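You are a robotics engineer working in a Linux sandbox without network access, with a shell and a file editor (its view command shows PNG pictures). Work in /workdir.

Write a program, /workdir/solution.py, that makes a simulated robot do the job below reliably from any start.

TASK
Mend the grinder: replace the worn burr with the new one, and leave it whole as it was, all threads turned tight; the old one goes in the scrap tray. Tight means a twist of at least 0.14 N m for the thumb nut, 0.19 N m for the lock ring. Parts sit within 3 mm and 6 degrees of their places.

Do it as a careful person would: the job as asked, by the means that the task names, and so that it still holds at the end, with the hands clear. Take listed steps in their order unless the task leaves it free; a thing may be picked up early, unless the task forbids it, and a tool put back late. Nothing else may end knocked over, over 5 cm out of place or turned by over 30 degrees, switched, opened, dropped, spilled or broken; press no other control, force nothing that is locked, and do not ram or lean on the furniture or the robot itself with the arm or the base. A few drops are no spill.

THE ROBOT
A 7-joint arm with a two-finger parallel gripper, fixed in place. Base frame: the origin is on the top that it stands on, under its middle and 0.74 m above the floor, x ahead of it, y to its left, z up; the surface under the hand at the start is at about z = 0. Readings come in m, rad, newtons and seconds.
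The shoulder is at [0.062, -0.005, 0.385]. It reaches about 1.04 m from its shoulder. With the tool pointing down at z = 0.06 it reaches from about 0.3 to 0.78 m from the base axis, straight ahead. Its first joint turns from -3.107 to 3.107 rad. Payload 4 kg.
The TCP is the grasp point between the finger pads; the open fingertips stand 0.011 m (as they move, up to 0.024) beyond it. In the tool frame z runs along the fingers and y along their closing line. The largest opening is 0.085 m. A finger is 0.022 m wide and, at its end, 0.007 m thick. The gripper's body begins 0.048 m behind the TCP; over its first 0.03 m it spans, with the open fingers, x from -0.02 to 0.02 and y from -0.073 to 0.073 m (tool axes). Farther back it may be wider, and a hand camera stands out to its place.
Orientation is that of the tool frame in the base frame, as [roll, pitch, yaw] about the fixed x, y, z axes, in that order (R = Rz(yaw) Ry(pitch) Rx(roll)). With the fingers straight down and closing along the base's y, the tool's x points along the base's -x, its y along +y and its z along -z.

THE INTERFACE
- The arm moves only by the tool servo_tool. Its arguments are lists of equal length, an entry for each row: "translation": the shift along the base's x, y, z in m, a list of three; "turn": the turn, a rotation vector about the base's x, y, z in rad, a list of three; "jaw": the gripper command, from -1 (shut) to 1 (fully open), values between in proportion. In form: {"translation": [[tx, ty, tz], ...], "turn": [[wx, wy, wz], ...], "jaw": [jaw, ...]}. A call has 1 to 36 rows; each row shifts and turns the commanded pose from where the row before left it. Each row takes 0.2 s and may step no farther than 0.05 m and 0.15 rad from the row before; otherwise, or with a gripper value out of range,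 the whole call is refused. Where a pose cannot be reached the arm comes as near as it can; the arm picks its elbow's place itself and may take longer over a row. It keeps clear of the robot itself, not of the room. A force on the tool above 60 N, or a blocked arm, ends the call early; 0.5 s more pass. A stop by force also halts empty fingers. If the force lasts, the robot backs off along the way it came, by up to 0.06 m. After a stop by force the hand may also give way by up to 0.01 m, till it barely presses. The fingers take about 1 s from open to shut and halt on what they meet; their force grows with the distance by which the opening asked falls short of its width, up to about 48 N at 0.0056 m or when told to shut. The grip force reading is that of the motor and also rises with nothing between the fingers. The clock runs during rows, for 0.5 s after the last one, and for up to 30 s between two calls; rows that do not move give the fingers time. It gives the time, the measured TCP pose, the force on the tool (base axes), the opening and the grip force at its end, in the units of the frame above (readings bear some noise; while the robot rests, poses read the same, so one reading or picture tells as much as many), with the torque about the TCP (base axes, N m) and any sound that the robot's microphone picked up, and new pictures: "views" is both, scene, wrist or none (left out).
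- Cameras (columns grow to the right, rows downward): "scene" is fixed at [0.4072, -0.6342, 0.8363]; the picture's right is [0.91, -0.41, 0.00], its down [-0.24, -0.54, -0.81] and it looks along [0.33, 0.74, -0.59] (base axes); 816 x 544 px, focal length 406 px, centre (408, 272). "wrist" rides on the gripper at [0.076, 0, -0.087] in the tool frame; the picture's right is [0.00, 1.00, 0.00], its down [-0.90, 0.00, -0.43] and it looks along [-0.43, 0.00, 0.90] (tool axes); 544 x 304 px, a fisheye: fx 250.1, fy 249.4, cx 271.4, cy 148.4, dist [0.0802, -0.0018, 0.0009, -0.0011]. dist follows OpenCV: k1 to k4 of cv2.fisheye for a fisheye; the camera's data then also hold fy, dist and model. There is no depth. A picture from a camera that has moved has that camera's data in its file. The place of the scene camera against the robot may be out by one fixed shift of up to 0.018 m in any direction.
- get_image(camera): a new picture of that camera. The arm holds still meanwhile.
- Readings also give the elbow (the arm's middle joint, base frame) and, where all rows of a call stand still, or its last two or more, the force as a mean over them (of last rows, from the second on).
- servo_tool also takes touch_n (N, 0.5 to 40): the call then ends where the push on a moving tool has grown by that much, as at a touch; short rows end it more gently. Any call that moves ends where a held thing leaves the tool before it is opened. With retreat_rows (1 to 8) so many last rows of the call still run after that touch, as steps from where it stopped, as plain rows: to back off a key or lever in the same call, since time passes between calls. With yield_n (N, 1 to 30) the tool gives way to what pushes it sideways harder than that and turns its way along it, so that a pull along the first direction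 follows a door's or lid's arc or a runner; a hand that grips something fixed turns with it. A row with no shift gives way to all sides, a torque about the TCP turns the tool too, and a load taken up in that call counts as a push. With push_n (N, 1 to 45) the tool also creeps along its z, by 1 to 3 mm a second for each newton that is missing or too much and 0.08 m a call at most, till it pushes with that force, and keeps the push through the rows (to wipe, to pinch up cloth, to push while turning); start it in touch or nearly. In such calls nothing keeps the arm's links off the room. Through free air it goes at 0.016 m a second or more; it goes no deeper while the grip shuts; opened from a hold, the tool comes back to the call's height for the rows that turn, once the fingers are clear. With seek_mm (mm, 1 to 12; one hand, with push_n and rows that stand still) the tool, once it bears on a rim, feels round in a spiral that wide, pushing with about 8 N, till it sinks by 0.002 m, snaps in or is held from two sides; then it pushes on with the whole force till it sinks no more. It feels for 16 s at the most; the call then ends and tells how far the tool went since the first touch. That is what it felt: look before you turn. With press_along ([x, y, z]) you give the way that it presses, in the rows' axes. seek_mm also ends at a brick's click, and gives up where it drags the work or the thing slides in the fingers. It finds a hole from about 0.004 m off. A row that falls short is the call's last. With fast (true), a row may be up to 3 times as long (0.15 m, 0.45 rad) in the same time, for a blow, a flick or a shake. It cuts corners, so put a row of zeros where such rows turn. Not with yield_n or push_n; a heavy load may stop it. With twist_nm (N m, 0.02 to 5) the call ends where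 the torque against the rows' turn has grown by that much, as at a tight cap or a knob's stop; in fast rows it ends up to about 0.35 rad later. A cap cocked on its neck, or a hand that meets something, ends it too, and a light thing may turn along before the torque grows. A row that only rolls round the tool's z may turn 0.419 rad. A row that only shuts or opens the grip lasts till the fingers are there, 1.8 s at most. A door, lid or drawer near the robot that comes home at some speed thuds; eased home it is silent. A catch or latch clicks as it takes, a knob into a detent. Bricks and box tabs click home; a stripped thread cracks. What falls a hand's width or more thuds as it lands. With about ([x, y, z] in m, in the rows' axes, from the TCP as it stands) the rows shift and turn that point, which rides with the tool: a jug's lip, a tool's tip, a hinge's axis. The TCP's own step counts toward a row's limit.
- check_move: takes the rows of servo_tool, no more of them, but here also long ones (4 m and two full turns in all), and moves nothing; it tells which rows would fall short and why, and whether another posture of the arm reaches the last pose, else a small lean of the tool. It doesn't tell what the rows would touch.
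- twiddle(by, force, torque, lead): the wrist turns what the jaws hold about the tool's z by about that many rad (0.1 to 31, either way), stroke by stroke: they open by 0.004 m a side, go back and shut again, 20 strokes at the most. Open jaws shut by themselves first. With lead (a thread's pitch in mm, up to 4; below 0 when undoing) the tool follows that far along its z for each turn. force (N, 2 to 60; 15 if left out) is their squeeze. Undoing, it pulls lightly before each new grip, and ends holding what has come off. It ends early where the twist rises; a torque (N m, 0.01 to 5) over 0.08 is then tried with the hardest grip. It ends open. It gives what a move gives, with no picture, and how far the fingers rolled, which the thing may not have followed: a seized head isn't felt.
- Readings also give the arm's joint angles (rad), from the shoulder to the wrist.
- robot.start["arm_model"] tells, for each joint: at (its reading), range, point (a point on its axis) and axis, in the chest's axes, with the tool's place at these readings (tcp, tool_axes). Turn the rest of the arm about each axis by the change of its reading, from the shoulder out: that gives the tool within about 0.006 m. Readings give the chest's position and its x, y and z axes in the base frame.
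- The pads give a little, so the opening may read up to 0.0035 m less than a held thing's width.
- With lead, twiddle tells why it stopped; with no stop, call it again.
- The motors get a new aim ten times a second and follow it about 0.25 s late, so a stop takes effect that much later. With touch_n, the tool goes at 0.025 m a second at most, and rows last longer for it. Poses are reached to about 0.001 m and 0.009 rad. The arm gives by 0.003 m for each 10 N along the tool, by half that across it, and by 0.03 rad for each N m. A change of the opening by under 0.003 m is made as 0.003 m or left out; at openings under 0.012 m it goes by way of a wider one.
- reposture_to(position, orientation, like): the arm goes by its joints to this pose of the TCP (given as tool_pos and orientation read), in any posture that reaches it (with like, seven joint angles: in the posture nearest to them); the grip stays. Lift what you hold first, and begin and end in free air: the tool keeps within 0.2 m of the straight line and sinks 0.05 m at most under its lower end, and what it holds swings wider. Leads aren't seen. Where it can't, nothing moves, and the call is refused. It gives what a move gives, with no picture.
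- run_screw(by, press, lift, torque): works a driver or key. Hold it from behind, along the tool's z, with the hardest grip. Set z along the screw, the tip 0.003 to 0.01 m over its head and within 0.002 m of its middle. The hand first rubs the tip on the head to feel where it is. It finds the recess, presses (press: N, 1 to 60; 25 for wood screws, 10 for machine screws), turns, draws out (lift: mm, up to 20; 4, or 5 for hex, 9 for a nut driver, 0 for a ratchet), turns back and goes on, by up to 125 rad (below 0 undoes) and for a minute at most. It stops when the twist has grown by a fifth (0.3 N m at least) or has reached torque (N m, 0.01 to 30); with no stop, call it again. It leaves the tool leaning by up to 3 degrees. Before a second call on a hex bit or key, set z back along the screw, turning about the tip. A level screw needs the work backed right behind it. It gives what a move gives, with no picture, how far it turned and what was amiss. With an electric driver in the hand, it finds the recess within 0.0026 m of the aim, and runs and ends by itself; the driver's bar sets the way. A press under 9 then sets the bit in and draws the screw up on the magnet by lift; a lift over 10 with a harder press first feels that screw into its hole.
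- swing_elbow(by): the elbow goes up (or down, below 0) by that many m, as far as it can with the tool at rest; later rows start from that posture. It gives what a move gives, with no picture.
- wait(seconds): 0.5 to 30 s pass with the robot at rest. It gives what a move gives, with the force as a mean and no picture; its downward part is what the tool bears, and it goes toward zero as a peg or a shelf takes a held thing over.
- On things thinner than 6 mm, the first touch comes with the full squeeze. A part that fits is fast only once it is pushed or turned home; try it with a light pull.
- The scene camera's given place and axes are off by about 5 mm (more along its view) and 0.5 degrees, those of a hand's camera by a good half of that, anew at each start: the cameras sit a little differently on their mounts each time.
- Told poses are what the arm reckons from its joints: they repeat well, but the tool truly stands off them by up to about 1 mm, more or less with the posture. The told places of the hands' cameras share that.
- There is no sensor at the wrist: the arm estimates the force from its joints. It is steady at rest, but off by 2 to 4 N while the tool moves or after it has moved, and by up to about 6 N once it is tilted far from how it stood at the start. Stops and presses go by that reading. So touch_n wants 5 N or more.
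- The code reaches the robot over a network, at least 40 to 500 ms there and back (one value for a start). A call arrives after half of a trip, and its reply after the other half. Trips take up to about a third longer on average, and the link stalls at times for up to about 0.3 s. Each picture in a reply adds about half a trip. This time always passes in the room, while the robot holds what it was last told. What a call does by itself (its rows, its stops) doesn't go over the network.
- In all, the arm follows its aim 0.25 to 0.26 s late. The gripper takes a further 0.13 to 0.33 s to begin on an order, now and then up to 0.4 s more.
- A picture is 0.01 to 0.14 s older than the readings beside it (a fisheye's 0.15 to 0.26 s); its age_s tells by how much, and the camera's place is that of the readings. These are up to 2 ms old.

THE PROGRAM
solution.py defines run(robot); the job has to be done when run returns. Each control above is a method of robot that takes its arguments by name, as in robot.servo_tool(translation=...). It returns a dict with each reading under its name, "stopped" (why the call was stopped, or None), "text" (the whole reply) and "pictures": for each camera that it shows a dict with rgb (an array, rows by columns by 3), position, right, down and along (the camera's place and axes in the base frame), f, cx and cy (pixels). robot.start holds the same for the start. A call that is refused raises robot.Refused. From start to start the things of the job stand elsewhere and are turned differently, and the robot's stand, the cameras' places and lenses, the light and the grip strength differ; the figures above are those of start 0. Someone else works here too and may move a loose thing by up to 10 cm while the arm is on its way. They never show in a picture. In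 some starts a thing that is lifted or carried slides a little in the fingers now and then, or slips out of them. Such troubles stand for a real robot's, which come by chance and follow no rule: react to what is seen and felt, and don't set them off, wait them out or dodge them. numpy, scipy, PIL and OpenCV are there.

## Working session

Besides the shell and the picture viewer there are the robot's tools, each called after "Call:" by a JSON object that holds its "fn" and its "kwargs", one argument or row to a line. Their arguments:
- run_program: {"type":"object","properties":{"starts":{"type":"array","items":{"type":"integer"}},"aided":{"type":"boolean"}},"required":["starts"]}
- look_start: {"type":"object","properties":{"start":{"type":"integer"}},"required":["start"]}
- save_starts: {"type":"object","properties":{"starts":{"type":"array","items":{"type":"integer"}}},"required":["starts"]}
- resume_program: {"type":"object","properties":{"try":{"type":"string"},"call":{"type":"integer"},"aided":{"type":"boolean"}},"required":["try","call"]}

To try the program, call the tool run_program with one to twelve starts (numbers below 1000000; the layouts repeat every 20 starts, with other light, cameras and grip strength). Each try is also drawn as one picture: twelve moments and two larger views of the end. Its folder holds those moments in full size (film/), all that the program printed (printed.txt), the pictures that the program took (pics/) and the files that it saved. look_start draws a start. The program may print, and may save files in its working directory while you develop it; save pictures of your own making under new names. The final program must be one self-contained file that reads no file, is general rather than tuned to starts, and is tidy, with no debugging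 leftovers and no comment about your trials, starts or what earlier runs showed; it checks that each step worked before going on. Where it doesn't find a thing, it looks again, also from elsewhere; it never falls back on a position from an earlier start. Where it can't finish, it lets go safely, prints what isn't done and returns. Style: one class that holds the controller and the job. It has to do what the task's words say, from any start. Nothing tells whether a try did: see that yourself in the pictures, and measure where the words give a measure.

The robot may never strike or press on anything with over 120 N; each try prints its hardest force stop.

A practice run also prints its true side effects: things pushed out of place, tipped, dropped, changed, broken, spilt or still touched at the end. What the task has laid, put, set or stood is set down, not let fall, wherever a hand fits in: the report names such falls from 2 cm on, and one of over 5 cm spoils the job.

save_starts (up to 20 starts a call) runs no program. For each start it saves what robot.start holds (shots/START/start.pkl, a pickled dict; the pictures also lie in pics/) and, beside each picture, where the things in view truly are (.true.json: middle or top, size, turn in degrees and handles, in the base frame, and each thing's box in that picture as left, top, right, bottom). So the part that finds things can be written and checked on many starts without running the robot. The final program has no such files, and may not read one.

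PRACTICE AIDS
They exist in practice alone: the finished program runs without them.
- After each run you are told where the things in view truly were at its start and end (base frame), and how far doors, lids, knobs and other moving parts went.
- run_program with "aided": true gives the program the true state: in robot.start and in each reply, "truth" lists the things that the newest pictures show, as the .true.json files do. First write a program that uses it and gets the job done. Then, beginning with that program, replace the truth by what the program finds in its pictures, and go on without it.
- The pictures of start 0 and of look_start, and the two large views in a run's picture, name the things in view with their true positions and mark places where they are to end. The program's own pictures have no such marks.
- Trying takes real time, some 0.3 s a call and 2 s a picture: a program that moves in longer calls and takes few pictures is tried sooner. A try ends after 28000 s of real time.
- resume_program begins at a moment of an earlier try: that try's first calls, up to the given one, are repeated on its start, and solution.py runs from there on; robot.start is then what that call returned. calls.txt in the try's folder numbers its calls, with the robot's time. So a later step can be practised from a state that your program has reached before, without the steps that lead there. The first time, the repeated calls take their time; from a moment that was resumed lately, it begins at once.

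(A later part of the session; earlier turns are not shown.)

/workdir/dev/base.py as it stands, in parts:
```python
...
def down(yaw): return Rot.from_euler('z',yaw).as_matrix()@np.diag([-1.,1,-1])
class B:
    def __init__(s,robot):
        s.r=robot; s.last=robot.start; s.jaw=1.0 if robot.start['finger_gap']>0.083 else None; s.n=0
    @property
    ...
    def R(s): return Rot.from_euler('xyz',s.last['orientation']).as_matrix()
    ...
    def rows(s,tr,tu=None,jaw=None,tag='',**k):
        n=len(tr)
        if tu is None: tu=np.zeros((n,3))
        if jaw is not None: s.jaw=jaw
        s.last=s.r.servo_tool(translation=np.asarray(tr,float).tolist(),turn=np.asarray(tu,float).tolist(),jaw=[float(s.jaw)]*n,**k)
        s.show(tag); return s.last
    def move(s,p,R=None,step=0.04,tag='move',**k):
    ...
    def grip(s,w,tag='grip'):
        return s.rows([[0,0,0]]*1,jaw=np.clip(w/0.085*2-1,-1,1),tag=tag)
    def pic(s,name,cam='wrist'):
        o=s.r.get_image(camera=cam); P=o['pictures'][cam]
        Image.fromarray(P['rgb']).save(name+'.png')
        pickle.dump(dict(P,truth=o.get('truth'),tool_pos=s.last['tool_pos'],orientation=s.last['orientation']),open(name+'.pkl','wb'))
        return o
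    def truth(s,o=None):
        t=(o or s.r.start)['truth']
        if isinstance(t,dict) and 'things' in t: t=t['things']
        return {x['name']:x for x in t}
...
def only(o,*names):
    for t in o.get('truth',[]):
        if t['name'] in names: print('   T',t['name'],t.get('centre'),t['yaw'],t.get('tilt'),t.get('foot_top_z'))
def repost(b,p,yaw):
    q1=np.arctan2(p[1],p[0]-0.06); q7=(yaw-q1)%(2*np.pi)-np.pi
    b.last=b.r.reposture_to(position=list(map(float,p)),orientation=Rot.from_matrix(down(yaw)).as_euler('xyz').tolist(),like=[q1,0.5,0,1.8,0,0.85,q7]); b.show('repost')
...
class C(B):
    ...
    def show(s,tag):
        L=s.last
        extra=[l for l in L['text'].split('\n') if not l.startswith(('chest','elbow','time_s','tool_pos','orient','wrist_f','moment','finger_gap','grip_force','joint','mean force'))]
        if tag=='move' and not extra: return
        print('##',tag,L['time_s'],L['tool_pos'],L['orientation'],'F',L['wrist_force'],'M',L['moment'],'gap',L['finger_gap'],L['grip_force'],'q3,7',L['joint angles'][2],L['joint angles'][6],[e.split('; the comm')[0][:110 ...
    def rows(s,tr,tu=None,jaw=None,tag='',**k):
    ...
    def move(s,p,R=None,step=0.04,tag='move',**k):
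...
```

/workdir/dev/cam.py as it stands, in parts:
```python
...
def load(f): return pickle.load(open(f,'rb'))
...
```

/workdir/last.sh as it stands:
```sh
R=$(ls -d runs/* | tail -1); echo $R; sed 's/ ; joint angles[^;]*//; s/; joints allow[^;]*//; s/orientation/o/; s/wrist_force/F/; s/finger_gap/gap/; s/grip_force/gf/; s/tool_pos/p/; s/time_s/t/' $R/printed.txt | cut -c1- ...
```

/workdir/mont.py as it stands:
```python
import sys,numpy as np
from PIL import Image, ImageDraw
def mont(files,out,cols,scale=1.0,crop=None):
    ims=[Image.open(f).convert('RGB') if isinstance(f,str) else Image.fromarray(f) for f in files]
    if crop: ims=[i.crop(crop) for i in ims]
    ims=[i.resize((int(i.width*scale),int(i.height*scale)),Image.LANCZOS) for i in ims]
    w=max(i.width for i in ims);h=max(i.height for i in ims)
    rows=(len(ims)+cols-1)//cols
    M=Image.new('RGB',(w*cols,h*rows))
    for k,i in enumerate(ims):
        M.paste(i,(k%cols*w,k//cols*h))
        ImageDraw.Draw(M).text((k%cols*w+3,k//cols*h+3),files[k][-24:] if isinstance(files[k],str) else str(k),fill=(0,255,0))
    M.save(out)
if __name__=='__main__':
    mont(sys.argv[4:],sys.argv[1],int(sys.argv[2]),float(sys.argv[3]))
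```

Call:
{"fn": "resume_program", "kwargs": {
  "try": "008_start0",
  "call": 404,
  "aided": true
}}

```text
start 0: the program ran to its end; ended at 1254 s after 118 calls; force stops 0; side effects: none; picture: runs/009_start0/film.png
truly, at the start (base frame, m): new burr middle [0.38, -0.059, 0.013], turned 11.0 degrees; lock ring middle [0.39, 0.12, 0.153], turned 0.0 degrees; bean hopper middle [0.39, 0.12, 0.192], turned 0.0 degrees; hopper lid middle [0.39, 0.12, 0.23], turned 0.0 degrees; scrap tray top [0.679, 0.204, 0.004], turned -6.0 degrees
truly, at the end (base frame, m): lock ring middle [0.39, 0.12, 0.153], turned -95.0 degrees; bean hopper middle [0.39, 0.12, 0.192], turned 0.0 degrees; hopper lid middle [0.39, 0.12, 0.23], turned 0.0 degrees; worn burr middle [0.679, 0.204, 0.017], turned 0.0 degrees; scrap tray top [0.679, 0.204, 0.004], turned -6.0 degrees; scrap tray middle [0.679, 0.204, 0.013], turned -6.0 degrees
.08, -0.11, -0.16] gap 0.0568 17.9 q3,7 0.077 0.22 []
## (0.001, 0) 1205.9 [0.39, 0.1201, 0.2247] [3.138, 0.002, 0.0] F [-0.8, 0.4, -0.6] M [-0.24, -0.05, -0.06] gap 0.0568 17.5 q3,7 0.037 -0.328 ['stopped in row 6: TOUCH']
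   T bean hopper [0.391, 0.12, 0.198] 0.0 0 [0.168, 0.228]
## (0.002, 0) 1209.0 [0.3907, 0.12, 0.2257] [3.138, 0.002, 0.0] F [0.8, 0.8, 0.2] M [-0.18, 0.13, -0.04] gap 0.0568 17.4 q3,7 0.037 -0.328 ['stopped in row 6: TOUCH']
   T bean hopper [0.391, 0.12, 0.199] 0.0 0 [0.169, 0.229]
## (0.003, 0) 1212.0 [0.393, 0.1202, 0.2268] [3.138, 0.0, 0.0] F [-0.7, 1.3, 0.1] M [-0.26, -0.13, 0.02] gap 0.0568 17.2 q3,7 0.037 -0.326 ['stopped in row 6: TOUCH']
   T bean hopper [0.394, 0.12, 0.2] 0.0 0 [0.17, 0.23]
## (0, -0.002) 1215.0 [0.39, 0.1184, 0.2256] [3.14, 0.002, 0.0] F [-0.2, 2.1, 0.6] M [-0.1, 0.12, -0.12] gap 0.0568 17.7 q3,7 0.035 -0.321 ['stopped in row 6: TOUCH']
   T bean hopper [0.39, 0.119, 0.199] 0.0 0 [0.169, 0.229]
## (0, 0) 1218.9 [0.3894, 0.12, 0.2189] [3.138, 0.002, 0.0] F [0.0, -0.1, 0.5] M [-0.2, -0.02, 0.03] gap 0.0568 17.3 q3,7 0.035 -0.33 ['stopped in row 10: TOUCH']
   T bean hopper [0.39, 0.12, 0.192] 0.0 0 [0.162, 0.222]
## grip 1220.3 [0.3895, 0.1201, 0.2188] [3.138, 0.002, 0.0] F [0.4, 0.1, -0.1] M [-0.2, -0.02, 0.04] gap 0.0804 0.1 q3,7 0.035 -0.33 []
## grip 1230.3 [0.5502, 0.0509, 0.0396] [3.138, 0.0, 0.002] F [-0.4, 0.0, -0.5] M [-0.1, -0.02, 0.0] gap 0.018 47.8 q3,7 0.042 -0.045 []
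## (0.001, 0) 1239.8 [0.391, 0.1201, 0.2558] [3.142, 0.002, 0.002] F [-1.1, -0.5, -0.6] M [-0.13, -0.12, -0.07] gap 0.018 47.5 q3,7 0.021 -0.332 ['stopped in row 8: TOUCH']
   T hopper lid [0.391, 0.12, 0.23] 0.0 0 [0.216, 0.244]
## (0.002, 0) 1243.5 [0.3912, 0.1201, 0.2558] [3.142, 0.002, 0.002] F [-0.7, -0.8, 0.2] M [0.07, -0.02, 0.07] gap 0.018 48.4 q3,7 0.021 -0.332 ['stopped in row 8: TOUCH']
   T hopper lid [0.391, 0.12, 0.23] 0.0 0 [0.216, 0.244]
## (0, -0.002) 1247.2 [0.3903, 0.1185, 0.2556] [3.142, 0.002, 0.002] F [0.0, -0.7, -0.5] M [0.03, 0.09, -0.01] gap 0.018 48.2 q3,7 0.019 -0.328 ['stopped in row 9: TOUCH']
   T hopper lid [0.391, 0.119, 0.23] 0.0 0 [0.216, 0.244]
## (0, 0) 1250.8 [0.3901, 0.1205, 0.2557] [3.142, 0.002, 0.002] F [-0.5, 1.3, 1.1] M [-0.34, -0.15, 0.03] gap 0.018 47.9 q3,7 0.017 -0.333 ['stopped in row 9: TOUCH']
   T hopper lid [0.39, 0.12, 0.23] 0.0 0 [0.216, 0.244]
## grip 1252.5 [0.3901, 0.1205, 0.2557] [3.142, 0.002, 0.002] F [-0.4, 1.4, 0.7] M [-0.33, -0.16, 0.03] gap 0.05 0.0 q3,7 0.017 -0.333 []
```

```bash
cd /workdir; bash last.sh | sed 's/ q3,7.*\[/ [/' | cut -c1-330 | head -75
```

```text
runs/009_start0
## grip 983.5 [0.3898, 0.12, 0.1946] [3.138, -0.002, 0.857] F [-0.6, 0.7, -0.6] M [-0.16, -0.06, -0.07] gap 0.0348 0.0 []
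## repost 989.3 [0.39, 0.1196, 0.2702] [3.14, 0.0, 0.0] F [-0.9, 0.6, 0.1] M [-0.21, -0.17, -0.25] gap 0.0348 0.0 []
## grip 999.0 [0.4711, -0.1194, 0.0399] [3.138, 0.0, 0.002] F [0.1, -0.1, 0.2] M [-0.02, -0.02, -0.04] gap 0.046 47.0 []
## ((0, 0), 0) 1008.1 [0.3901, 0.1201, 0.1722] [-3.141, 0.002, 0.0] F [0.0, 0.3, -1.1] M [-0.19, -0.15, -0.08] gap 0.046 47.4 ['stopped in row 12: TOUCH']
   T ring burr [0.39, 0.12, 0.146] 0.0 0 [0.132, 0.16]
## ((0.001, 0), 0) 1014.4 [0.3908, 0.1196, 0.172] [-3.141, 0.002, 0.0] F [0.3, -0.1, -2.1] M [0.01, 0.02, 0.03] gap 0.046 46.9 ['stopped in row 12: TOUCH']
   T ring burr [0.39, 0.12, 0.146] 0.0 0 [0.132, 0.16]
## ((-0.001, 0), 0) 1020.3 [0.3902, 0.1202, 0.1721] [-3.141, 0.0, 0.0] F [0.0, -0.2, -2.1] M [0.04, -0.23, -0.11] gap 0.046 47.1 ['stopped in row 12: TOUCH']
   T ring burr [0.39, 0.12, 0.146] 0.0 0 [0.132, 0.16]
## ((0, 0.001), 0) 1026.2 [0.3901, 0.1204, 0.1721] [-3.141, 0.002, 0.0] F [-0.1, -0.6, -1.1] M [0.06, -0.03, -0.02] gap 0.046 46.8 ['stopped in row 12: TOUCH']
   T ring burr [0.39, 0.12, 0.146] 0.0 0 [0.132, 0.16]
## ((0, -0.001), 0) 1031.9 [0.3902, 0.1196, 0.1718] [-3.141, 0.002, 0.0] F [1.2, -0.7, -1.3] M [0.12, 0.1, -0.02] gap 0.046 47.3 ['stopped in row 12: TOUCH']
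   T ring burr [0.39, 0.12, 0.146] 0.0 0 [0.132, 0.16]
## ((0, 0), 0.03) 1037.7 [0.3903, 0.1199, 0.1717] [-3.141, 0.002, 0.026] F [-0.5, 0.2, -2.2] M [0.02, -0.12, 0.04] gap 0.046 47.3 ['stopped in row 12: TOUCH']
   T ring burr [0.39, 0.12, 0.146] 2.0 0 [0.132, 0.16]
## ((0, 0), -0.03) 1043.6 [0.39, 0.1201, 0.172] [-3.142, 0.002, -0.026] F [-0.5, 0.6, -2.0] M [-0.18, -0.06, 0.05] gap 0.046 46.5 ['stopped in row 12: TOUCH']
   T ring burr [0.39, 0.12, 0.146] -1.0 0 [0.132, 0.16]
## ((0, 0), 0.06) 1048.1 [0.3898, 0.1201, 0.184] [3.141, 0.002, 0.057] F [-0.5, -1.0, -0.5] M [0.07, -0.05, -0.15] gap 0.046 47.4 ['stopped in row 6: TOUCH']
   T ring burr [0.389, 0.12, 0.158] 3.0 0 [0.144, 0.172]
## ((0, 0), 0) 1053.6 [0.3901, 0.1201, 0.1719] [-3.141, 0.002, 0.006] F [0.3, -0.2, -1.5] M [0.0, 0.14, -0.03] gap 0.046 47.3 ['stopped in row 12: TOUCH']
   T ring burr [0.39, 0.12, 0.146] 0.0 0 [0.132, 0.16]
## move 1058.3 [0.3905, 0.1201, 0.1718] [-3.141, 0.002, 0.006] F [0.4, -0.1, -2.1] M [0.02, 0.06, -0.04] gap 0.046 47.6 ['stopped in row 12: TOUCH']
## grip 1059.8 [0.3906, 0.1201, 0.1719] [-3.141, 0.002, 0.006] F [0.5, -0.6, -0.2] M [0.07, 0.1, -0.04] gap 0.0608 0.1 []
   T ring burr [0.39, 0.12, 0.146] 0.0 0 [0.132, 0.16]
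## grip 1070.2 [0.4692, -0.0193, 0.0389] [3.141, 0.001, 0.0] F [0.5, 1.5, -0.1] M [-0.27, 0.03, -0.15] gap 0.0588 46.9 []
## (0, 0) 1080.5 [0.39, 0.1196, 0.1782] [-3.14, -0.002, 1.497] F [-0.1, 1.1, 0.3] M [-0.31, -0.08, 0.09] gap 0.0588 46.3 ['stopped in row 9: TOUCH']
   T lock ring [0.39, 0.12, 0.157] -94.0 0 [0.139, 0.174]
## (0.0015, 0) 1083.9 [0.3914, 0.12, 0.1851] [-3.138, -0.002, 1.497] F [-1.3, 0.2, 1.6] M [-0.05, -0.04, -0.02] gap 0.0588 46.6 ['stopped in row 6: TOUCH']
   T lock ring [0.391, 0.12, 0.163] -94.0 0 [0.146, 0.181]
## (0, -0.0015) 1087.0 [0.3901, 0.1185, 0.1847] [-3.138, -0.004, 1.499] F [-0.4, 1.1, 0.0] M [0.03, -0.07, 0.0] gap 0.0588 46.4 ['stopped in row 6: TOUCH']
   T lock ring [0.39, 0.119, 0.163] -94.0 0 [0.146, 0.181]
## (0, 0) 1090.7 [0.3901, 0.1196, 0.1786] [-3.138, -0.002, 1.497] F [0.5, 0.2, 0.8] M [-0.06, 0.04, 0.08] gap 0.0588 46.1 ['stopped in row 10: TOUCH']
   T lock ring [0.39, 0.12, 0.157] -94.0 0 [0.139, 0.174]
## grip 1092.2 [0.3901, 0.1196, 0.1786] [-3.138, -0.002, 1.497] F [0.4, 0.3, 0.4] M [-0.04, 0.06, 0.08] gap 0.068 0.1 []
   T lock ring [0.39, 0.12, 0.157] -94.0 0 [0.139, 0.174]
## twiddle 1151.7 [0.3896, 0.1202, 0.1757] [-3.14, -0.004, -0.759] F [0.2, 1.3, 0.0] M [-0.26, -0.02, -0.13] gap 0.0732 0.1 ['fingers rolled: 12.462', 'strokes: 6', 'stopped: the twist at the wrist rose to the torque asked for']
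the twist at the wrist rose to the torque asked for
   T lock ring [0.39, 0.12, 0.153] -94.0 0 [0.135, 0.17]
## grip 1156.5 [0.3901, 0.1201, 0.1764] [3.14, 0.0, 0.506] F [-0.5, 0.4, 0.1] M [-0.08, -0.06, -0.13] gap 0.0596 46.4 []
## turn 1157.6 [0.3901, 0.1201, 0.1764] [3.14, 0.0, 0.484] F [-0.5, 0.9, 1.5] M [-0.23, 0.03, 0.11] gap 0.0596 46.8 []
   T lock ring [0.39, 0.12, 0.153] -95.0 0 [0.135, 0.17]
## turn 1158.6 [0.3902, 0.1202, 0.1762] [3.14, 0.0, 0.469] F [0.4, -0.4, -0.4] M [-0.13, -0.01, 0.68] gap 0.0596 46.8 []
   T lock ring [0.39, 0.12, 0.153] -95.0 0 [0.135, 0.17]
## turn 1159.6 [0.3903, 0.1202, 0.1757] [3.14, 0.0, 0.437] F [1.1, -0.8, 0.2] M [0.0, 0.02, 0.56] gap 0.0596 46.5 []
   T lock ring [0.39, 0.12, 0.153] -95.0 0 [0.135, 0.17]
## turn 1160.7 [0.3902, 0.1201, 0.1757] [3.14, 0.0, 0.401] F [0.7, -1.5, 1.1] M [0.11, 0.07, 0.43] gap 0.0596 46.5 []
   T lock ring [0.39, 0.12, 0.153] -95.0 0 [0.135, 0.17]
## turn 1161.7 [0.3903, 0.1201, 0.1757] [3.14, 0.0, 0.37] F [-0.7, -0.3, 1.7] M [-0.09, -0.17, 0.35] gap 0.0596 46.8 []
   T lock ring [0.39, 0.12, 0.153] -95.0 0 [0.135, 0.17]
## turn 1162.7 [0.3903, 0.1201, 0.1757] [3.14, -0.002, 0.335] F [3.8, -0.1, 1.0] M [-0.29, 0.24, 0.28] gap 0.0596 46.0 []
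   T lock ring [0.39, 0.12, 0.153] -95.0 0 [0.135, 0.17]
## turn 1163.7 [0.3902, 0.1201, 0.1757] [3.139, -0.002, 0.302] F [-0.3, -0.2, -0.5] M [-0.04, -0.14, 0.12] gap 0.0592 45.8 []
   T lock ring [0.39, 0.12, 0.153] -95.0 0 [0.135, 0.17]
## turn 1164.8 [0.3902, 0.1201, 0.1757] [3.14, -0.002, 0.277] F [-0.1, -0.4, -0.2] M [-0.07, -0.13, 0.23] gap 0.0592 45.7 []
   T lock ring [0.39, 0.12, 0.153] -95.0 0 [0.135, 0.17]
## tw0.4 1169.7 [0.3904, 0.1201, 0.1758] [3.14, -0.002, 0.25] F [-0.3, 0.7, 0.3] M [-0.13, -0.13, -0.28] gap 0.0588 46.6 ['stopped in row 2: the torque grew by the amount asked']
   T lock ring [0.39, 0.12, 0.153] -95.0 0 [0.135, 0.17]
## tw0.6 1174.6 [0.3907, 0.1202, 0.1759] [3.14, -0.002, 0.242] F [0.4, -0.6, -0.1] M [0.57, 0.04, -0.16] gap 0.0592 46.2 ['stopped in row 3: the torque grew by the amount asked']
   T lock ring [0.39, 0.12, 0.153] -94.0 0 [0.135, 0.17]
## tw0.9 1179.4 [0.3908, 0.1202, 0.1757] [3.139, -0.002, 0.215] F [0.5, 0.7, 0.7] M [0.58, 0.18, -0.04] gap 0.0592 46.3 ['stopped in row 3: the torque grew by the amount asked']
   T lock ring [0.39, 0.12, 0.153] -94.0 0 [0.135, 0.17]
## tw1.3 1187.7 [0.3903, 0.1199, 0.1755] [3.14, -0.003, -0.239] F [0.1, -1.7, -0.7] M [0.04, 0.04, 0.72] gap 0.0596 48.0 []
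   T lock ring [0.39, 0.12, 0.153] -95.0 0 [0.135, 0.17]
## grip 1189.2 [0.3905, 0.1199, 0.1756] [3.14, -0.004, -0.265] F [-1.2, -0.3, 0.6] M [-0.02, -0.12, 0.01] gap 0.0804 0.0 []
## grip 1198.0 [0.5503, -0.0601, 0.0566] [3.138, 0.0, 0.0] F [-1.0, 0.3, -0.6] M [-0.08, -0.11, -0.16] gap 0.0568 17.9 []
## (0.001, 0) 1205.9 [0.39, 0.1201, 0.2247] [3.138, 0.002, 0.0] F [-0.8, 0.4, -0.6] M [-0.24, -0.05, -0.06] gap 0.0568 17.5 ['stopped in row 6: TOUCH']
   T bean hopper [0.391, 0.12, 0.198] 0.0 0 [0.168, 0.228]
## (0.002, 0) 1209.0 [0.3907, 0.12, 0.2257] [3.138, 0.002, 0.0] F [0.8, 0.8, 0.2] M [-0.18, 0.13, -0.04] gap 0.0568 17.4 ['stopped in row 6: TOUCH']
   T bean hopper [0.391, 0.12, 0.199] 0.0 0 [0.169, 0.229]
## (0.003, 0) 1212.0 [0.393, 0.1202, 0.2268] [3.138, 0.0, 0.0] F [-0.7, 1.3, 0.1] M [-0.26, -0.13, 0.02] gap 0.0568 17.2 ['stopped in row 6: TOUCH']
   T bean hopper [0.394, 0.12, 0.2] 0.0 0 [0.17, 0.23]
## (0, -0.002) 1215.0 [0.39, 0.1184, 0.2256] [3.14, 0.002, 0.0] F [-0.2, 2.1, 0.6] M [-0.1, 0.12, -0.12] gap 0.0568 17.7 ['stopped in row 6: TOUCH']
   T bean hopper [0.39, 0.119, 0.199] 0.0 0 [0.169, 0.229]
## (0, 0) 1218.9 [0.3894, 0.12, 0.2189] [3.138, 0.002, 0.0] F [0.0, -0.1, 0.5] M [-0.2, -0.02, 0.03] gap 0.0568 17.3 ['stopped in row 10: TOUCH']
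```

```bash
cd /workdir
cat > dev/e9.py <<'E'
def H(h): return down(h+np.pi)
class Q(C):
    def show(s,tag):
        L=s.last
        s.log.append(dict({k:v for k,v in L.items() if k!='pictures'},tag=tag,cp=s.cp.copy()))
        for t in L.get('truth',[]):
            if 'centre' in t: s.T[t['name']]=t
def run(robot):
    b=Q(robot); b.log=[]; b.T={}; b.show('start')
    try: test(b,robot)
    except Exception as e: print('EXC',repr(e))
    pickle.dump(b.log,open('log.pkl','wb'))
def test(b,robot):
    T=b.truth(); g=np.array(T['lock ring']['centre'][:2]); gy=np.radians(T['lock ring']['yaw'])
    tr=np.array([t for t in robot.start['truth'] if 'top' in t][0]['top'][:2]); nb=np.array(T['new burr']['centre'][:2])
    az=lambda p: np.arctan2(p[1],p[0]-0.06)
    q1=az(g); R=H(q1)
    def pic(n):
        b.rows([[0,0,0]],tag='still'); o=b.pic(n)
    repost(b,[*g,0.42],q1+np.pi); b.cp=np.r_[g,0.42]; b.cR=R; pic('s0')
    b.move([*g,0.42],H(q1+1.6)); pic('s1'); b.move([*g,0.275]); pic('c1'); b.move([*g,0.275],R); pic('c0'); b.move([*g,0.275],H(q1-1.6)); pic('c2'); b.move([*g,0.42]); pic('s2')
    Rg=Rot.from_euler('z',gy).as_matrix()[:2,:2]
    c=[g+Rg@[x,y] for x in np.arange(-0.3,0.31,0.02) for y in np.arange(-0.24,-0.03,0.02)]
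    c=[p for p in c if np.linalg.norm(p-g)>0.18 and 0.33<np.linalg.norm(p-[0.06,0])<0.65 and np.linalg.norm(p-tr)>0.14 and np.linalg.norm(p-nb)>0.11]
    c.sort(key=lambda p:np.linalg.norm(p-g)); S=[]
    for p in c:
        if all(np.linalg.norm(p-q)>0.1 for q in S): S.append(p)
    def carry(name,dz,w,op,to,zto,k):
        h=None
        for it in range(3):
            t=b.T[name]; p=np.array(t['centre'][:2]); z=t['foot_top_z'][0]
            if t['tilt']>10: print(name,'tipped'); return False
            h=az(p)
            if z<0.1:
                h=min([h+d for d in (0,0.8,-0.8,1.6,-1.6,2.2,-2.2)],key=lambda a:max(0,0.13-min(np.linalg.norm(p+0.09*np.array([np.cos(a),np.sin(a)])-q) for q in (g,g+Rg@[0,0.09],g+Rg@[-0.2,0.2]))))
            if it==0: b.move([*b.cp[:2],0.31]); b.move([*p,0.31],H(h),jaw=op/0.085*2-1,tag='over '+name); pic(k+'_a')
            elif it==1: b.move([*p,0.31],H(h)); b.move([*p,z+dz+0.04],tag='hover '+name); pic(k+'_b')
            else: b.move([*p,z+dz+0.04]); b.move([*p,z+dz],touch_n=8,tag='down '+name)
        b.grip(w,tag='grip '+name); pic(k+'_c')
        b.move([*p,z+dz+0.02],step=0.005,tag='lift1 '+name); b.move([*p,0.31],tag='lift2 '+name); b.move([*to,0.31],H(az(to)),tag='carry '+name); pic(k+'_d')
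        if b.last['finger_gap']<0.01 or b.last['grip_force']<5: print(name,'lost'); b.grip(op); pic(k+'_lost'); return False
        off=b.p-b.T[name]['centre']; dz=b.p[2]-b.T[name]['foot_top_z'][0]; to=to+off[:2]
        b.move([*to,zto+dz+0.015],tag='lower '+name); b.move([*to,zto+dz-0.006],step=0.003,touch_n=6,tag='set '+name); b.grip(op,tag='open '+name); b.move([*to,zto+dz+0.05],tag='up'); return True
    carry('hopper lid',0.039,0,0.045,S[0],0,'lid1')
    carry('bean hopper',0.056,0.053,0.085,S[1],0,'hop1')
    carry('new burr',0.042,0,0.045,S[2],0,'nb1')
    carry('bean hopper',0.056,0.053,0.085,g,0.162,'hop2')
    carry('hopper lid',0.039,0,0.045,g,0.216,'lid2')
E
cat dev/base.py dev/e9.py > solution.py
```

```text
(no output)
```

Call:
{"fn": "run_program", "kwargs": {
  "starts": [1,2,3,5,7,8,10,12,13,14,17,19],
  "aided": true
}}

```text
start 1: the program ran to its end; ended at 163 s after 128 calls; force stops 0; side effects: none; picture: runs/010_start1/film.png
truly, at the start (base frame, m): new burr middle [0.256, 0.14, 0.013], turned 137.0 degrees; lock ring middle [0.44, 0.17, 0.153], turned 0.0 degrees; bean hopper middle [0.44, 0.17, 0.192], turned 0.0 degrees; hopper lid middle [0.44, 0.17, 0.23], turned 0.0 degrees; scrap tray top [0.622, 0.147, 0.004], turned -35.0 degrees; leaflet middle [0.06, 0.398, 0.133], turned 0.0 degrees
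truly, at the end (base frame, m): new burr middle [0.641, -0.01, 0.013], turned 55.0 degrees; lock ring middle [0.44, 0.17, 0.153], turned 0.0 degrees; bean hopper middle [0.441, 0.17, 0.192], turned 1.0 degrees; hopper lid middle [0.44, 0.17, 0.23], turned 0.0 degrees; scrap tray top [0.622, 0.147, 0.004], turned -35.0 degrees; scrap tray middle [0.622, 0.147, 0.013], turned -35.0 degrees

start 2: the program ran to its end; ended at 151 s after 128 calls; force stops 0; side effects: none; picture: runs/010_start2/film.png
truly, at the start (base frame, m): new burr middle [0.46, 0.164, 0.013], turned -57.0 degrees; lock ring middle [0.44, 0.27, 0.153], turned 0.0 degrees; bean hopper middle [0.44, 0.27, 0.192], turned 0.0 degrees; hopper lid middle [0.44, 0.27, 0.23], turned 0.0 degrees; scrap tray top [0.604, 0.43, 0.004], turned 28.0 degrees; leaflet middle [0.12, 0.496, 0.133], turned -9.0 degrees
truly, at the end (base frame, m): new burr middle [0.659, 0.231, 0.013], turned -12.0 degrees; lock ring middle [0.44, 0.27, 0.153], turned 0.0 degrees; bean hopper middle [0.44, 0.27, 0.192], turned 0.0 degrees; hopper lid middle [0.44, 0.27, 0.23], turned 0.0 degrees; scrap tray top [0.604, 0.43, 0.004], turned 28.0 degrees; scrap tray middle [0.604, 0.43, 0.013], turned 28.0 degrees; leaflet middle [0.12, 0.496, 0.133], turned -9.0 degrees

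start 3: the program ran to its end; ended at 160 s after 128 calls; force stops 0; side effects: none; picture: runs/010_start3/film.png
truly, at the start (base frame, m): new burr middle [0.377, 0.083, 0.013], turned -110.0 degrees; lock ring middle [0.34, 0.22, 0.153], turned 0.0 degrees; bean hopper middle [0.34, 0.22, 0.192], turned 0.0 degrees; hopper lid middle [0.34, 0.22, 0.23], turned 0.0 degrees; scrap tray top [0.573, 0.205, 0.004], turned 32.0 degrees
truly, at the end (base frame, m): new burr middle [0.521, -0.02, 0.013], turned -126.0 degrees; lock ring middle [0.34, 0.22, 0.153], turned 0.0 degrees; bean hopper middle [0.34, 0.22, 0.192], turned 0.0 degrees; hopper lid middle [0.34, 0.22, 0.23], turned 0.0 degrees; scrap tray top [0.573, 0.205, 0.004], turned 32.0 degrees; scrap tray middle [0.573, 0.205, 0.013], turned 32.0 degrees

start 5: the program ran to its end; ended at 197 s after 128 calls; force stops 0; side effects: none; picture: runs/010_start5/film.png
truly, at the start (base frame, m): new burr middle [0.1, -0.239, 0.013], turned 124.0 degrees; lock ring middle [0.17, -0.39, 0.153], turned -90.0 degrees; bean hopper middle [0.17, -0.39, 0.192], turned -90.0 degrees; hopper lid middle [0.17, -0.39, 0.23], turned -90.0 degrees; scrap tray top [0.337, -0.61, 0.004], turned -127.0 degrees
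truly, at the end (base frame, m): new burr middle [0.13, -0.569, 0.013], turned 167.0 degrees; lock ring middle [0.17, -0.39, 0.153], turned -90.0 degrees; bean hopper middle [0.17, -0.39, 0.192], turned -90.0 degrees; hopper lid middle [0.17, -0.39, 0.23], turned -89.0 degrees; scrap tray top [0.337, -0.61, 0.004], turned -127.0 degrees; scrap tray middle [0.337, -0.61, 0.013], turned -127.0 degrees

start 7: the program ran to its end; ended at 178 s after 128 calls; force stops 0; side effects: none; picture: runs/010_start7/film.png
truly, at the start (base frame, m): new burr middle [0.397, 0.192, 0.013], turned -23.0 degrees; lock ring middle [0.54, 0.17, 0.153], turned 0.0 degrees; bean hopper middle [0.54, 0.17, 0.192], turned 0.0 degrees; hopper lid middle [0.54, 0.17, 0.23], turned 0.0 degrees; scrap tray top [0.831, 0.263, 0.004], turned -5.0 degrees
truly, at the end (base frame, m): new burr middle [0.66, 0.031, 0.013], turned -176.0 degrees; lock ring middle [0.54, 0.17, 0.153], turned 0.0 degrees; bean hopper middle [0.541, 0.17, 0.192], turned 45.0 degrees; hopper lid middle [0.54, 0.17, 0.23], turned -3.0 degrees; scrap tray top [0.831, 0.263, 0.004], turned -5.0 degrees; scrap tray middle [0.831, 0.263, 0.013], turned -5.0 degrees

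start 8: the program ran to its end; ended at 170 s after 127 calls; force stops 0; side effects: none; picture: runs/010_start8/film.png
truly, at the start (base frame, m): new burr middle [0.357, 0.26, 0.013], turned 81.0 degrees; lock ring middle [0.49, 0.12, 0.153], turned 0.0 degrees; bean hopper middle [0.49, 0.12, 0.192], turned 0.0 degrees; hopper lid middle [0.49, 0.12, 0.23], turned 0.0 degrees; scrap tray top [0.744, 0.262, 0.004], turned -20.0 degrees
truly, at the end (base frame, m): new burr middle [0.669, 0.08, 0.013], turned 174.0 degrees; thumb nut middle [0.49, 0.12, 0.175], turned 0.0 degrees; ring burr middle [0.49, 0.12, 0.146], turned 0.0 degrees; lock ring middle [0.49, 0.12, 0.153], turned 0.0 degrees; bean hopper middle [0.49, 0.12, 0.192], turned -3.0 degrees; hopper lid middle [0.49, -0.058, 0.014], turned -19.0 degrees; worn burr middle [0.49, 0.12, 0.147], turned 0.0 degrees; scrap tray top [0.744, 0.262, 0.004], turned -20.0 degrees; scrap tray middle [0.744, 0.262, 0.013], turned -20.0 degrees
hopper lid lost

start 10: the program ran to its end; ended at 163 s after 128 calls; force stops 0; side effects: none; picture: runs/010_start10/film.png
truly, at the start (base frame, m): new burr middle [0.014, 0.696, 0.013], turned 80.0 degrees; lock ring middle [0.22, 0.51, 0.153], turned -90.0 degrees; bean hopper middle [0.22, 0.51, 0.192], turned -90.0 degrees; hopper lid middle [0.22, 0.51, 0.23], turned -90.0 degrees; scrap tray top [0.343, 0.364, 0.004], turned -75.0 degrees
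truly, at the end (base frame, m): new burr middle [0.18, 0.329, 0.013], turned 57.0 degrees; lock ring middle [0.22, 0.51, 0.153], turned -90.0 degrees; bean hopper middle [0.22, 0.509, 0.192], turned -90.0 degrees; hopper lid middle [0.22, 0.509, 0.23], turned -90.0 degrees; scrap tray top [0.343, 0.364, 0.004], turned -75.0 degrees; scrap tray middle [0.343, 0.364, 0.013], turned -75.0 degrees

start 12: the program ran to its end; ended at 158 s after 128 calls; force stops 0; side effects: none; picture: runs/010_start12/film.png
truly, at the start (base frame, m): new burr middle [0.366, 0.088, 0.013], turned -98.0 degrees; lock ring middle [0.49, 0.12, 0.153], turned 0.0 degrees; bean hopper middle [0.49, 0.12, 0.192], turned 0.0 degrees; hopper lid middle [0.49, 0.12, 0.23], turned 0.0 degrees; scrap tray top [0.712, 0.282, 0.004], turned -6.0 degrees
truly, at the end (base frame, m): new burr middle [0.671, 0.08, 0.013], turned 161.0 degrees; lock ring middle [0.49, 0.12, 0.153], turned 0.0 degrees; bean hopper middle [0.49, 0.12, 0.192], turned -1.0 degrees; hopper lid middle [0.49, 0.12, 0.23], turned 0.0 degrees; scrap tray top [0.712, 0.282, 0.004], turned -6.0 degrees; scrap tray middle [0.712, 0.282, 0.013], turned -6.0 degrees

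start 13: the program ran to its end; ended at 172 s after 128 calls; force stops 0; side effects: none; picture: runs/010_start13/film.png
truly, at the start (base frame, m): new burr middle [0.26, 0.122, 0.013], turned 80.0 degrees; lock ring middle [0.39, 0.17, 0.153], turned 0.0 degrees; bean hopper middle [0.39, 0.17, 0.192], turned 0.0 degrees; hopper lid middle [0.39, 0.17, 0.23], turned 0.0 degrees; scrap tray top [0.564, 0.23, 0.004], turned 26.0 degrees; leaflet middle [0.023, 0.411, 0.133], turned 16.0 degrees
truly, at the end (base frame, m): new burr middle [0.59, 0.091, 0.013], turned -33.0 degrees; lock ring middle [0.39, 0.17, 0.153], turned 0.0 degrees; bean hopper middle [0.39, 0.171, 0.192], turned 1.0 degrees; hopper lid middle [0.39, 0.171, 0.23], turned 1.0 degrees; scrap tray top [0.564, 0.23, 0.004], turned 26.0 degrees; scrap tray middle [0.564, 0.23, 0.013], turned 26.0 degrees

start 14: the program ran to its end; ended at 160 s after 128 calls; force stops 0; side effects: none; picture: runs/010_start14/film.png
truly, at the start (base frame, m): new burr middle [0.678, 0.33, 0.013], turned -87.0 degrees; lock ring middle [0.445, 0.134, 0.153], turned -135.0 degrees; bean hopper middle [0.445, 0.134, 0.192], turned -135.0 degrees; hopper lid middle [0.445, 0.134, 0.23], turned -135.0 degrees; scrap tray top [0.365, -0.182, 0.004], turned -149.0 degrees
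truly, at the end (base frame, m): new burr middle [0.43, 0.318, 0.013], turned -75.0 degrees; lock ring middle [0.445, 0.134, 0.153], turned -135.0 degrees; bean hopper middle [0.445, 0.134, 0.192], turned -136.0 degrees; hopper lid middle [0.445, 0.134, 0.23], turned -135.0 degrees; scrap tray top [0.365, -0.182, 0.004], turned -149.0 degrees; scrap tray middle [0.365, -0.182, 0.013], turned -149.0 degrees

start 17: the program ran to its end; ended at 163 s after 128 calls; force stops 0; side effects: none; picture: runs/010_start17/film.png
truly, at the start (base frame, m): new burr middle [0.066, -0.268, 0.013], turned -172.0 degrees; lock ring middle [0.12, -0.44, 0.153], turned -90.0 degrees; bean hopper middle [0.12, -0.44, 0.192], turned -90.0 degrees; hopper lid middle [0.12, -0.44, 0.23], turned -90.0 degrees; scrap tray top [0.263, -0.732, 0.004], turned -71.0 degrees
truly, at the end (base frame, m): new burr middle [0.08, -0.619, 0.013], turned -126.0 degrees; lock ring middle [0.12, -0.44, 0.153], turned -90.0 degrees; bean hopper middle [0.121, -0.44, 0.192], turned -90.0 degrees; hopper lid middle [0.12, -0.44, 0.23], turned -90.0 degrees; scrap tray top [0.263, -0.732, 0.004], turned -71.0 degrees; scrap tray middle [0.263, -0.732, 0.013], turned -71.0 degrees

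start 19: the program ran to its end; ended at 156 s after 125 calls; force stops 0; side effects: none; picture: runs/010_start19/film.png
truly, at the start (base frame, m): new burr middle [0.495, -0.652, 0.013], turned 112.0 degrees; lock ring middle [0.205, -0.587, 0.153], turned 135.0 degrees; bean hopper middle [0.205, -0.587, 0.192], turned 135.0 degrees; hopper lid middle [0.205, -0.587, 0.23], turned 135.0 degrees; scrap tray top [-0.005, -0.525, 0.004], turned 158.0 degrees
truly, at the end (base frame, m): new burr middle [0.495, -0.652, 0.013], turned 112.0 degrees; thumb nut middle [0.205, -0.587, 0.175], turned 135.0 degrees; ring burr middle [0.205, -0.587, 0.146], turned 135.0 degrees; lock ring middle [0.205, -0.587, 0.153], turned 135.0 degrees; bean hopper middle [0.229, -0.397, 0.03], turned 111.0 degrees; hopper lid middle [0.333, -0.459, 0.014], turned 152.0 degrees; worn burr middle [0.205, -0.587, 0.147], turned 135.0 degrees; scrap tray top [-0.005, -0.525, 0.004], turned 158.0 degrees; scrap tray middle [-0.005, -0.525, 0.013], turned 158.0 degrees
new burr lost
bean hopper lost
hopper lid lost
```

```bash
cd /workdir; ls runs
```

```text
002_start4
003_start0
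004_start0
005_start0
006_start0
007_start0
008_start0
009_start0
010_start1
010_start10
010_start12
010_start13
010_start14
010_start17
010_start19
010_start2
010_start3
010_start5
010_start7
010_start8
```

```bash
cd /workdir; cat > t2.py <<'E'
import pickle,glob,numpy as np
from scipy.spatial.transform import Rotation as Rot
np.set_printoptions(precision=1,suppress=True)
for d in sorted(glob.glob('runs/010_*')):
    L=pickle.load(open(d+'/log.pkl','rb')); print(d,'maxgrip',max(l['grip_force'] for l in L))
    T={}; held=None; off0=None
    for l in L:
        tag=l['tag']; R=Rot.from_euler('xyz',l['orientation']).as_matrix(); p=np.array(l['tool_pos'])
        extra=[e for e in l['text'].split('\n') if not e.startswith(('chest','elbow','time_s','tool_pos','orient','wrist_f','moment','finger_gap','grip_force','joint','mean force')) and not (tag.startswith('set') and 'as much as' in e)]
        if extra: print('   ',l['time_s'],tag,l['tool_pos'],l['finger_gap'],l['grip_force'],[e[:170] for e in extra])
        if tag.startswith('grip '): held=tag[5:]; off0=None
        for t in l.get('truth',[]):
            n=t['name']+('T' if 'top' in t else ''); c=np.array(t.get('centre',t.get('top')))
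            if n==held:
                off=np.r_[R.T@(c-p)*1000,t['tilt']]
                if off0 is not None and np.abs(off-off0).max()>1.6: print('   slide',l['time_s'],tag,off0,off,l['tool_pos'],l['finger_gap'],l['grip_force'],c*1000); off0=off
                if off0 is None: off0=off
            elif n in T and np.abs(c-T[n][0]).max()>0.0015: print('   moved',l['time_s'],tag,n,(c-T[n][0])*1000,t['yaw']-T[n][1],t.get('tilt'))
            T[n]=(c,t['yaw'])
        if tag.startswith('open') or tag=='grip': held=None
E
python3 t2.py
```

```text
runs/010_start1 maxgrip 43.4
runs/010_start10 maxgrip 39.3
runs/010_start12 maxgrip 35.3
runs/010_start13 maxgrip 35.8
   moved 152.5 hover hopper lid hopper lid [27. -3.  0.] 1.0 0
   moved 153.3 still hopper lid [34. -4.  0.] 1.0 0
runs/010_start14 maxgrip 35.3
runs/010_start17 maxgrip 37.5
runs/010_start19 maxgrip 36.9
    86.3 over new burr [0.4299, -0.5926, 0.3096] 0.0452 0.1 ['out of reach, approached as far as the arm can: row 8 (row 8: joint 4 at its end (1 is at the shoulder); short by 0.014 m and 0.0 rad)']
   slide 99.0 lift1 new burr [ 84.4 -25.1  29.1   0. ] [ 84.6 -25.1  49.3   0. ] [0.43, -0.5921, 0.062] 0.0 29.6 [ 495. -652.   13.]
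   slide 101.6 lift2 new burr [ 84.6 -25.1  49.3   0. ] [ 83.4 -25.7 297.6   0. ] [0.4297, -0.5921, 0.3102] 0.0 29.4 [ 495. -652.   13.]
   slide 105.4 carry new burr [ 83.4 -25.7 297.6   0. ] [ 302.9 -438.5  298.5    0. ] [0.0409, -0.371, 0.3096] 0.0 29.5 [ 495. -652.   13.]
   slide 124.5 lift1 bean hopper [84.2 25.8 25.3  0. ] [84.6 25.8 46.1  0. ] [0.1548, -0.3441, 0.0759] 0.0532 0.0 [ 220. -404.   30.]
   slide 126.4 lift2 bean hopper [84.6 25.8 46.1  0. ] [ 83.9  26.1 280.2   0. ] [0.1547, -0.3434, 0.3098] 0.0532 0.0 [ 220. -404.   30.]
   slide 128.4 carry bean hopper [ 83.9  26.1 280.2   0. ] [-105.  -103.3  279.     0. ] [0.1395, -0.527, 0.3092] 0.0532 0.2 [ 220. -404.   30.]
    142.7 down hopper lid [0.2698, -0.4027, 0.0514] 0.0452 0.1 ["stopped in row 1: the force on the tool changed by as much as was asked; the commanded pose now lies on the row's line, as far along as the tool got"]
   moved 142.7 down hopper lid bean hopper [4. 5. 0.] -20.0 58
   moved 144.3 grip hopper lid bean hopper [ 4.  2. -1.] -11.0 69
   slide 146.5 lift1 hopper lid [ 79.  -29.6  38.4   0. ] [ 78.4 -29.1  45.9   0. ] [0.2705, -0.4025, 0.0588] 0.0 25.7 [ 333. -459.   14.]
   slide 149.2 lift2 hopper lid [ 78.4 -29.1  45.9   0. ] [ 75.4 -30.3 296.2   0. ] [0.2705, -0.4021, 0.3093] 0.0 26.0 [ 333. -459.   14.]
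   slide 151.6 carry hopper lid [ 75.4 -30.3 296.2   0. ] [ -37.  -202.4  294.2    0. ] [0.1429, -0.5298, 0.3102] 0.0 26.3 [ 333. -459.   14.]
runs/010_start2 maxgrip 44.2
runs/010_start3 maxgrip 38.2
runs/010_start5 maxgrip 44.2
runs/010_start7 maxgrip 37.3
   moved 157.4 still hopper lid [-83.  44.   0.] -2.0 0
runs/010_start8 maxgrip 41.6
   slide 144.6 open bean hopper [ 0.1 -0.7 27.2  0. ] [-1.7  0.2 27.   0. ] [0.4917, 0.1206, 0.219] 0.0851 0.1 [490. 120. 192.]
    161.8 lift1 hopper lid [0.4912, -0.0585, 0.0591] 0.0 26.0 ['stopped in row 4: the held thing left the tool; the commanded pose is now the measured one']
   slide 161.8 lift1 hopper lid [-0.4 -0.3 24.8  0. ] [-1.3 -0.4 45.1  0. ] [0.4912, -0.0585, 0.0591] 0.0 26.0 [490. -58.  14.]
   slide 164.1 lift2 hopper lid [-1.3 -0.4 45.1  0. ] [  0.2  -2.1 296.2   0. ] [0.489, -0.0595, 0.3102] 0.0 30.8 [490. -58.  14.]
   slide 165.8 carry hopper lid [  0.2  -2.1 296.2   0. ] [-46.7 170.2 296.5   0. ] [0.489, 0.1205, 0.3093] 0.0 31.5 [490. -58.  14.]
```

```bash
cd /workdir
python3 - <<'E'
import pickle
L=pickle.load(open('runs/010_start19/log.pkl','rb'))
for l in L:
    if 'out of reach' in l['text']: print({k:v for k,v in l.items() if k not in('truth','text')})
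E
python3 mont.py v/a.png 4 0.9 $(for i in 1 5 8 12 14 19; do echo runs/010_start$i/{s0,s1,s2,c1}.png; done)
```

```text
{'stopped': None, 'time_s': 86.3, 'tool_pos': [0.4299, -0.5926, 0.3096], 'orientation': [-3.141, -0.005, -1.033], 'wrist_force': [0.7, 0.0, -1.2], 'moment': [-0.04, 0.17, -0.1], 'finger_gap': 0.0452, 'grip_force': 0.1, 'joint angles': [-1.012, 1.234, 0.218, 0.023, -0.216, 1.881, -0.016], 'elbow': [0.2661, -0.3402, 0.523], 'out of reach, approached as far as the arm can': 'row 8 (row 8: joint 4 at its end (1 is at the shoulder); short by 0.014 m and 0.0 rad)', "joints allow a turn about the tool's z of": [2.967, -2.967], 'chest position': [-0.0002, 0.0, 0.3849], 'chest axes': [[1.0, 0.0, 0.0], [0.0, 1.0, 0.0], [0.0, 0.0, 1.0]], 'tag': 'over new burr', 'cp': array([ 0.22054214, -0.40295224,  0.31      ])}
```

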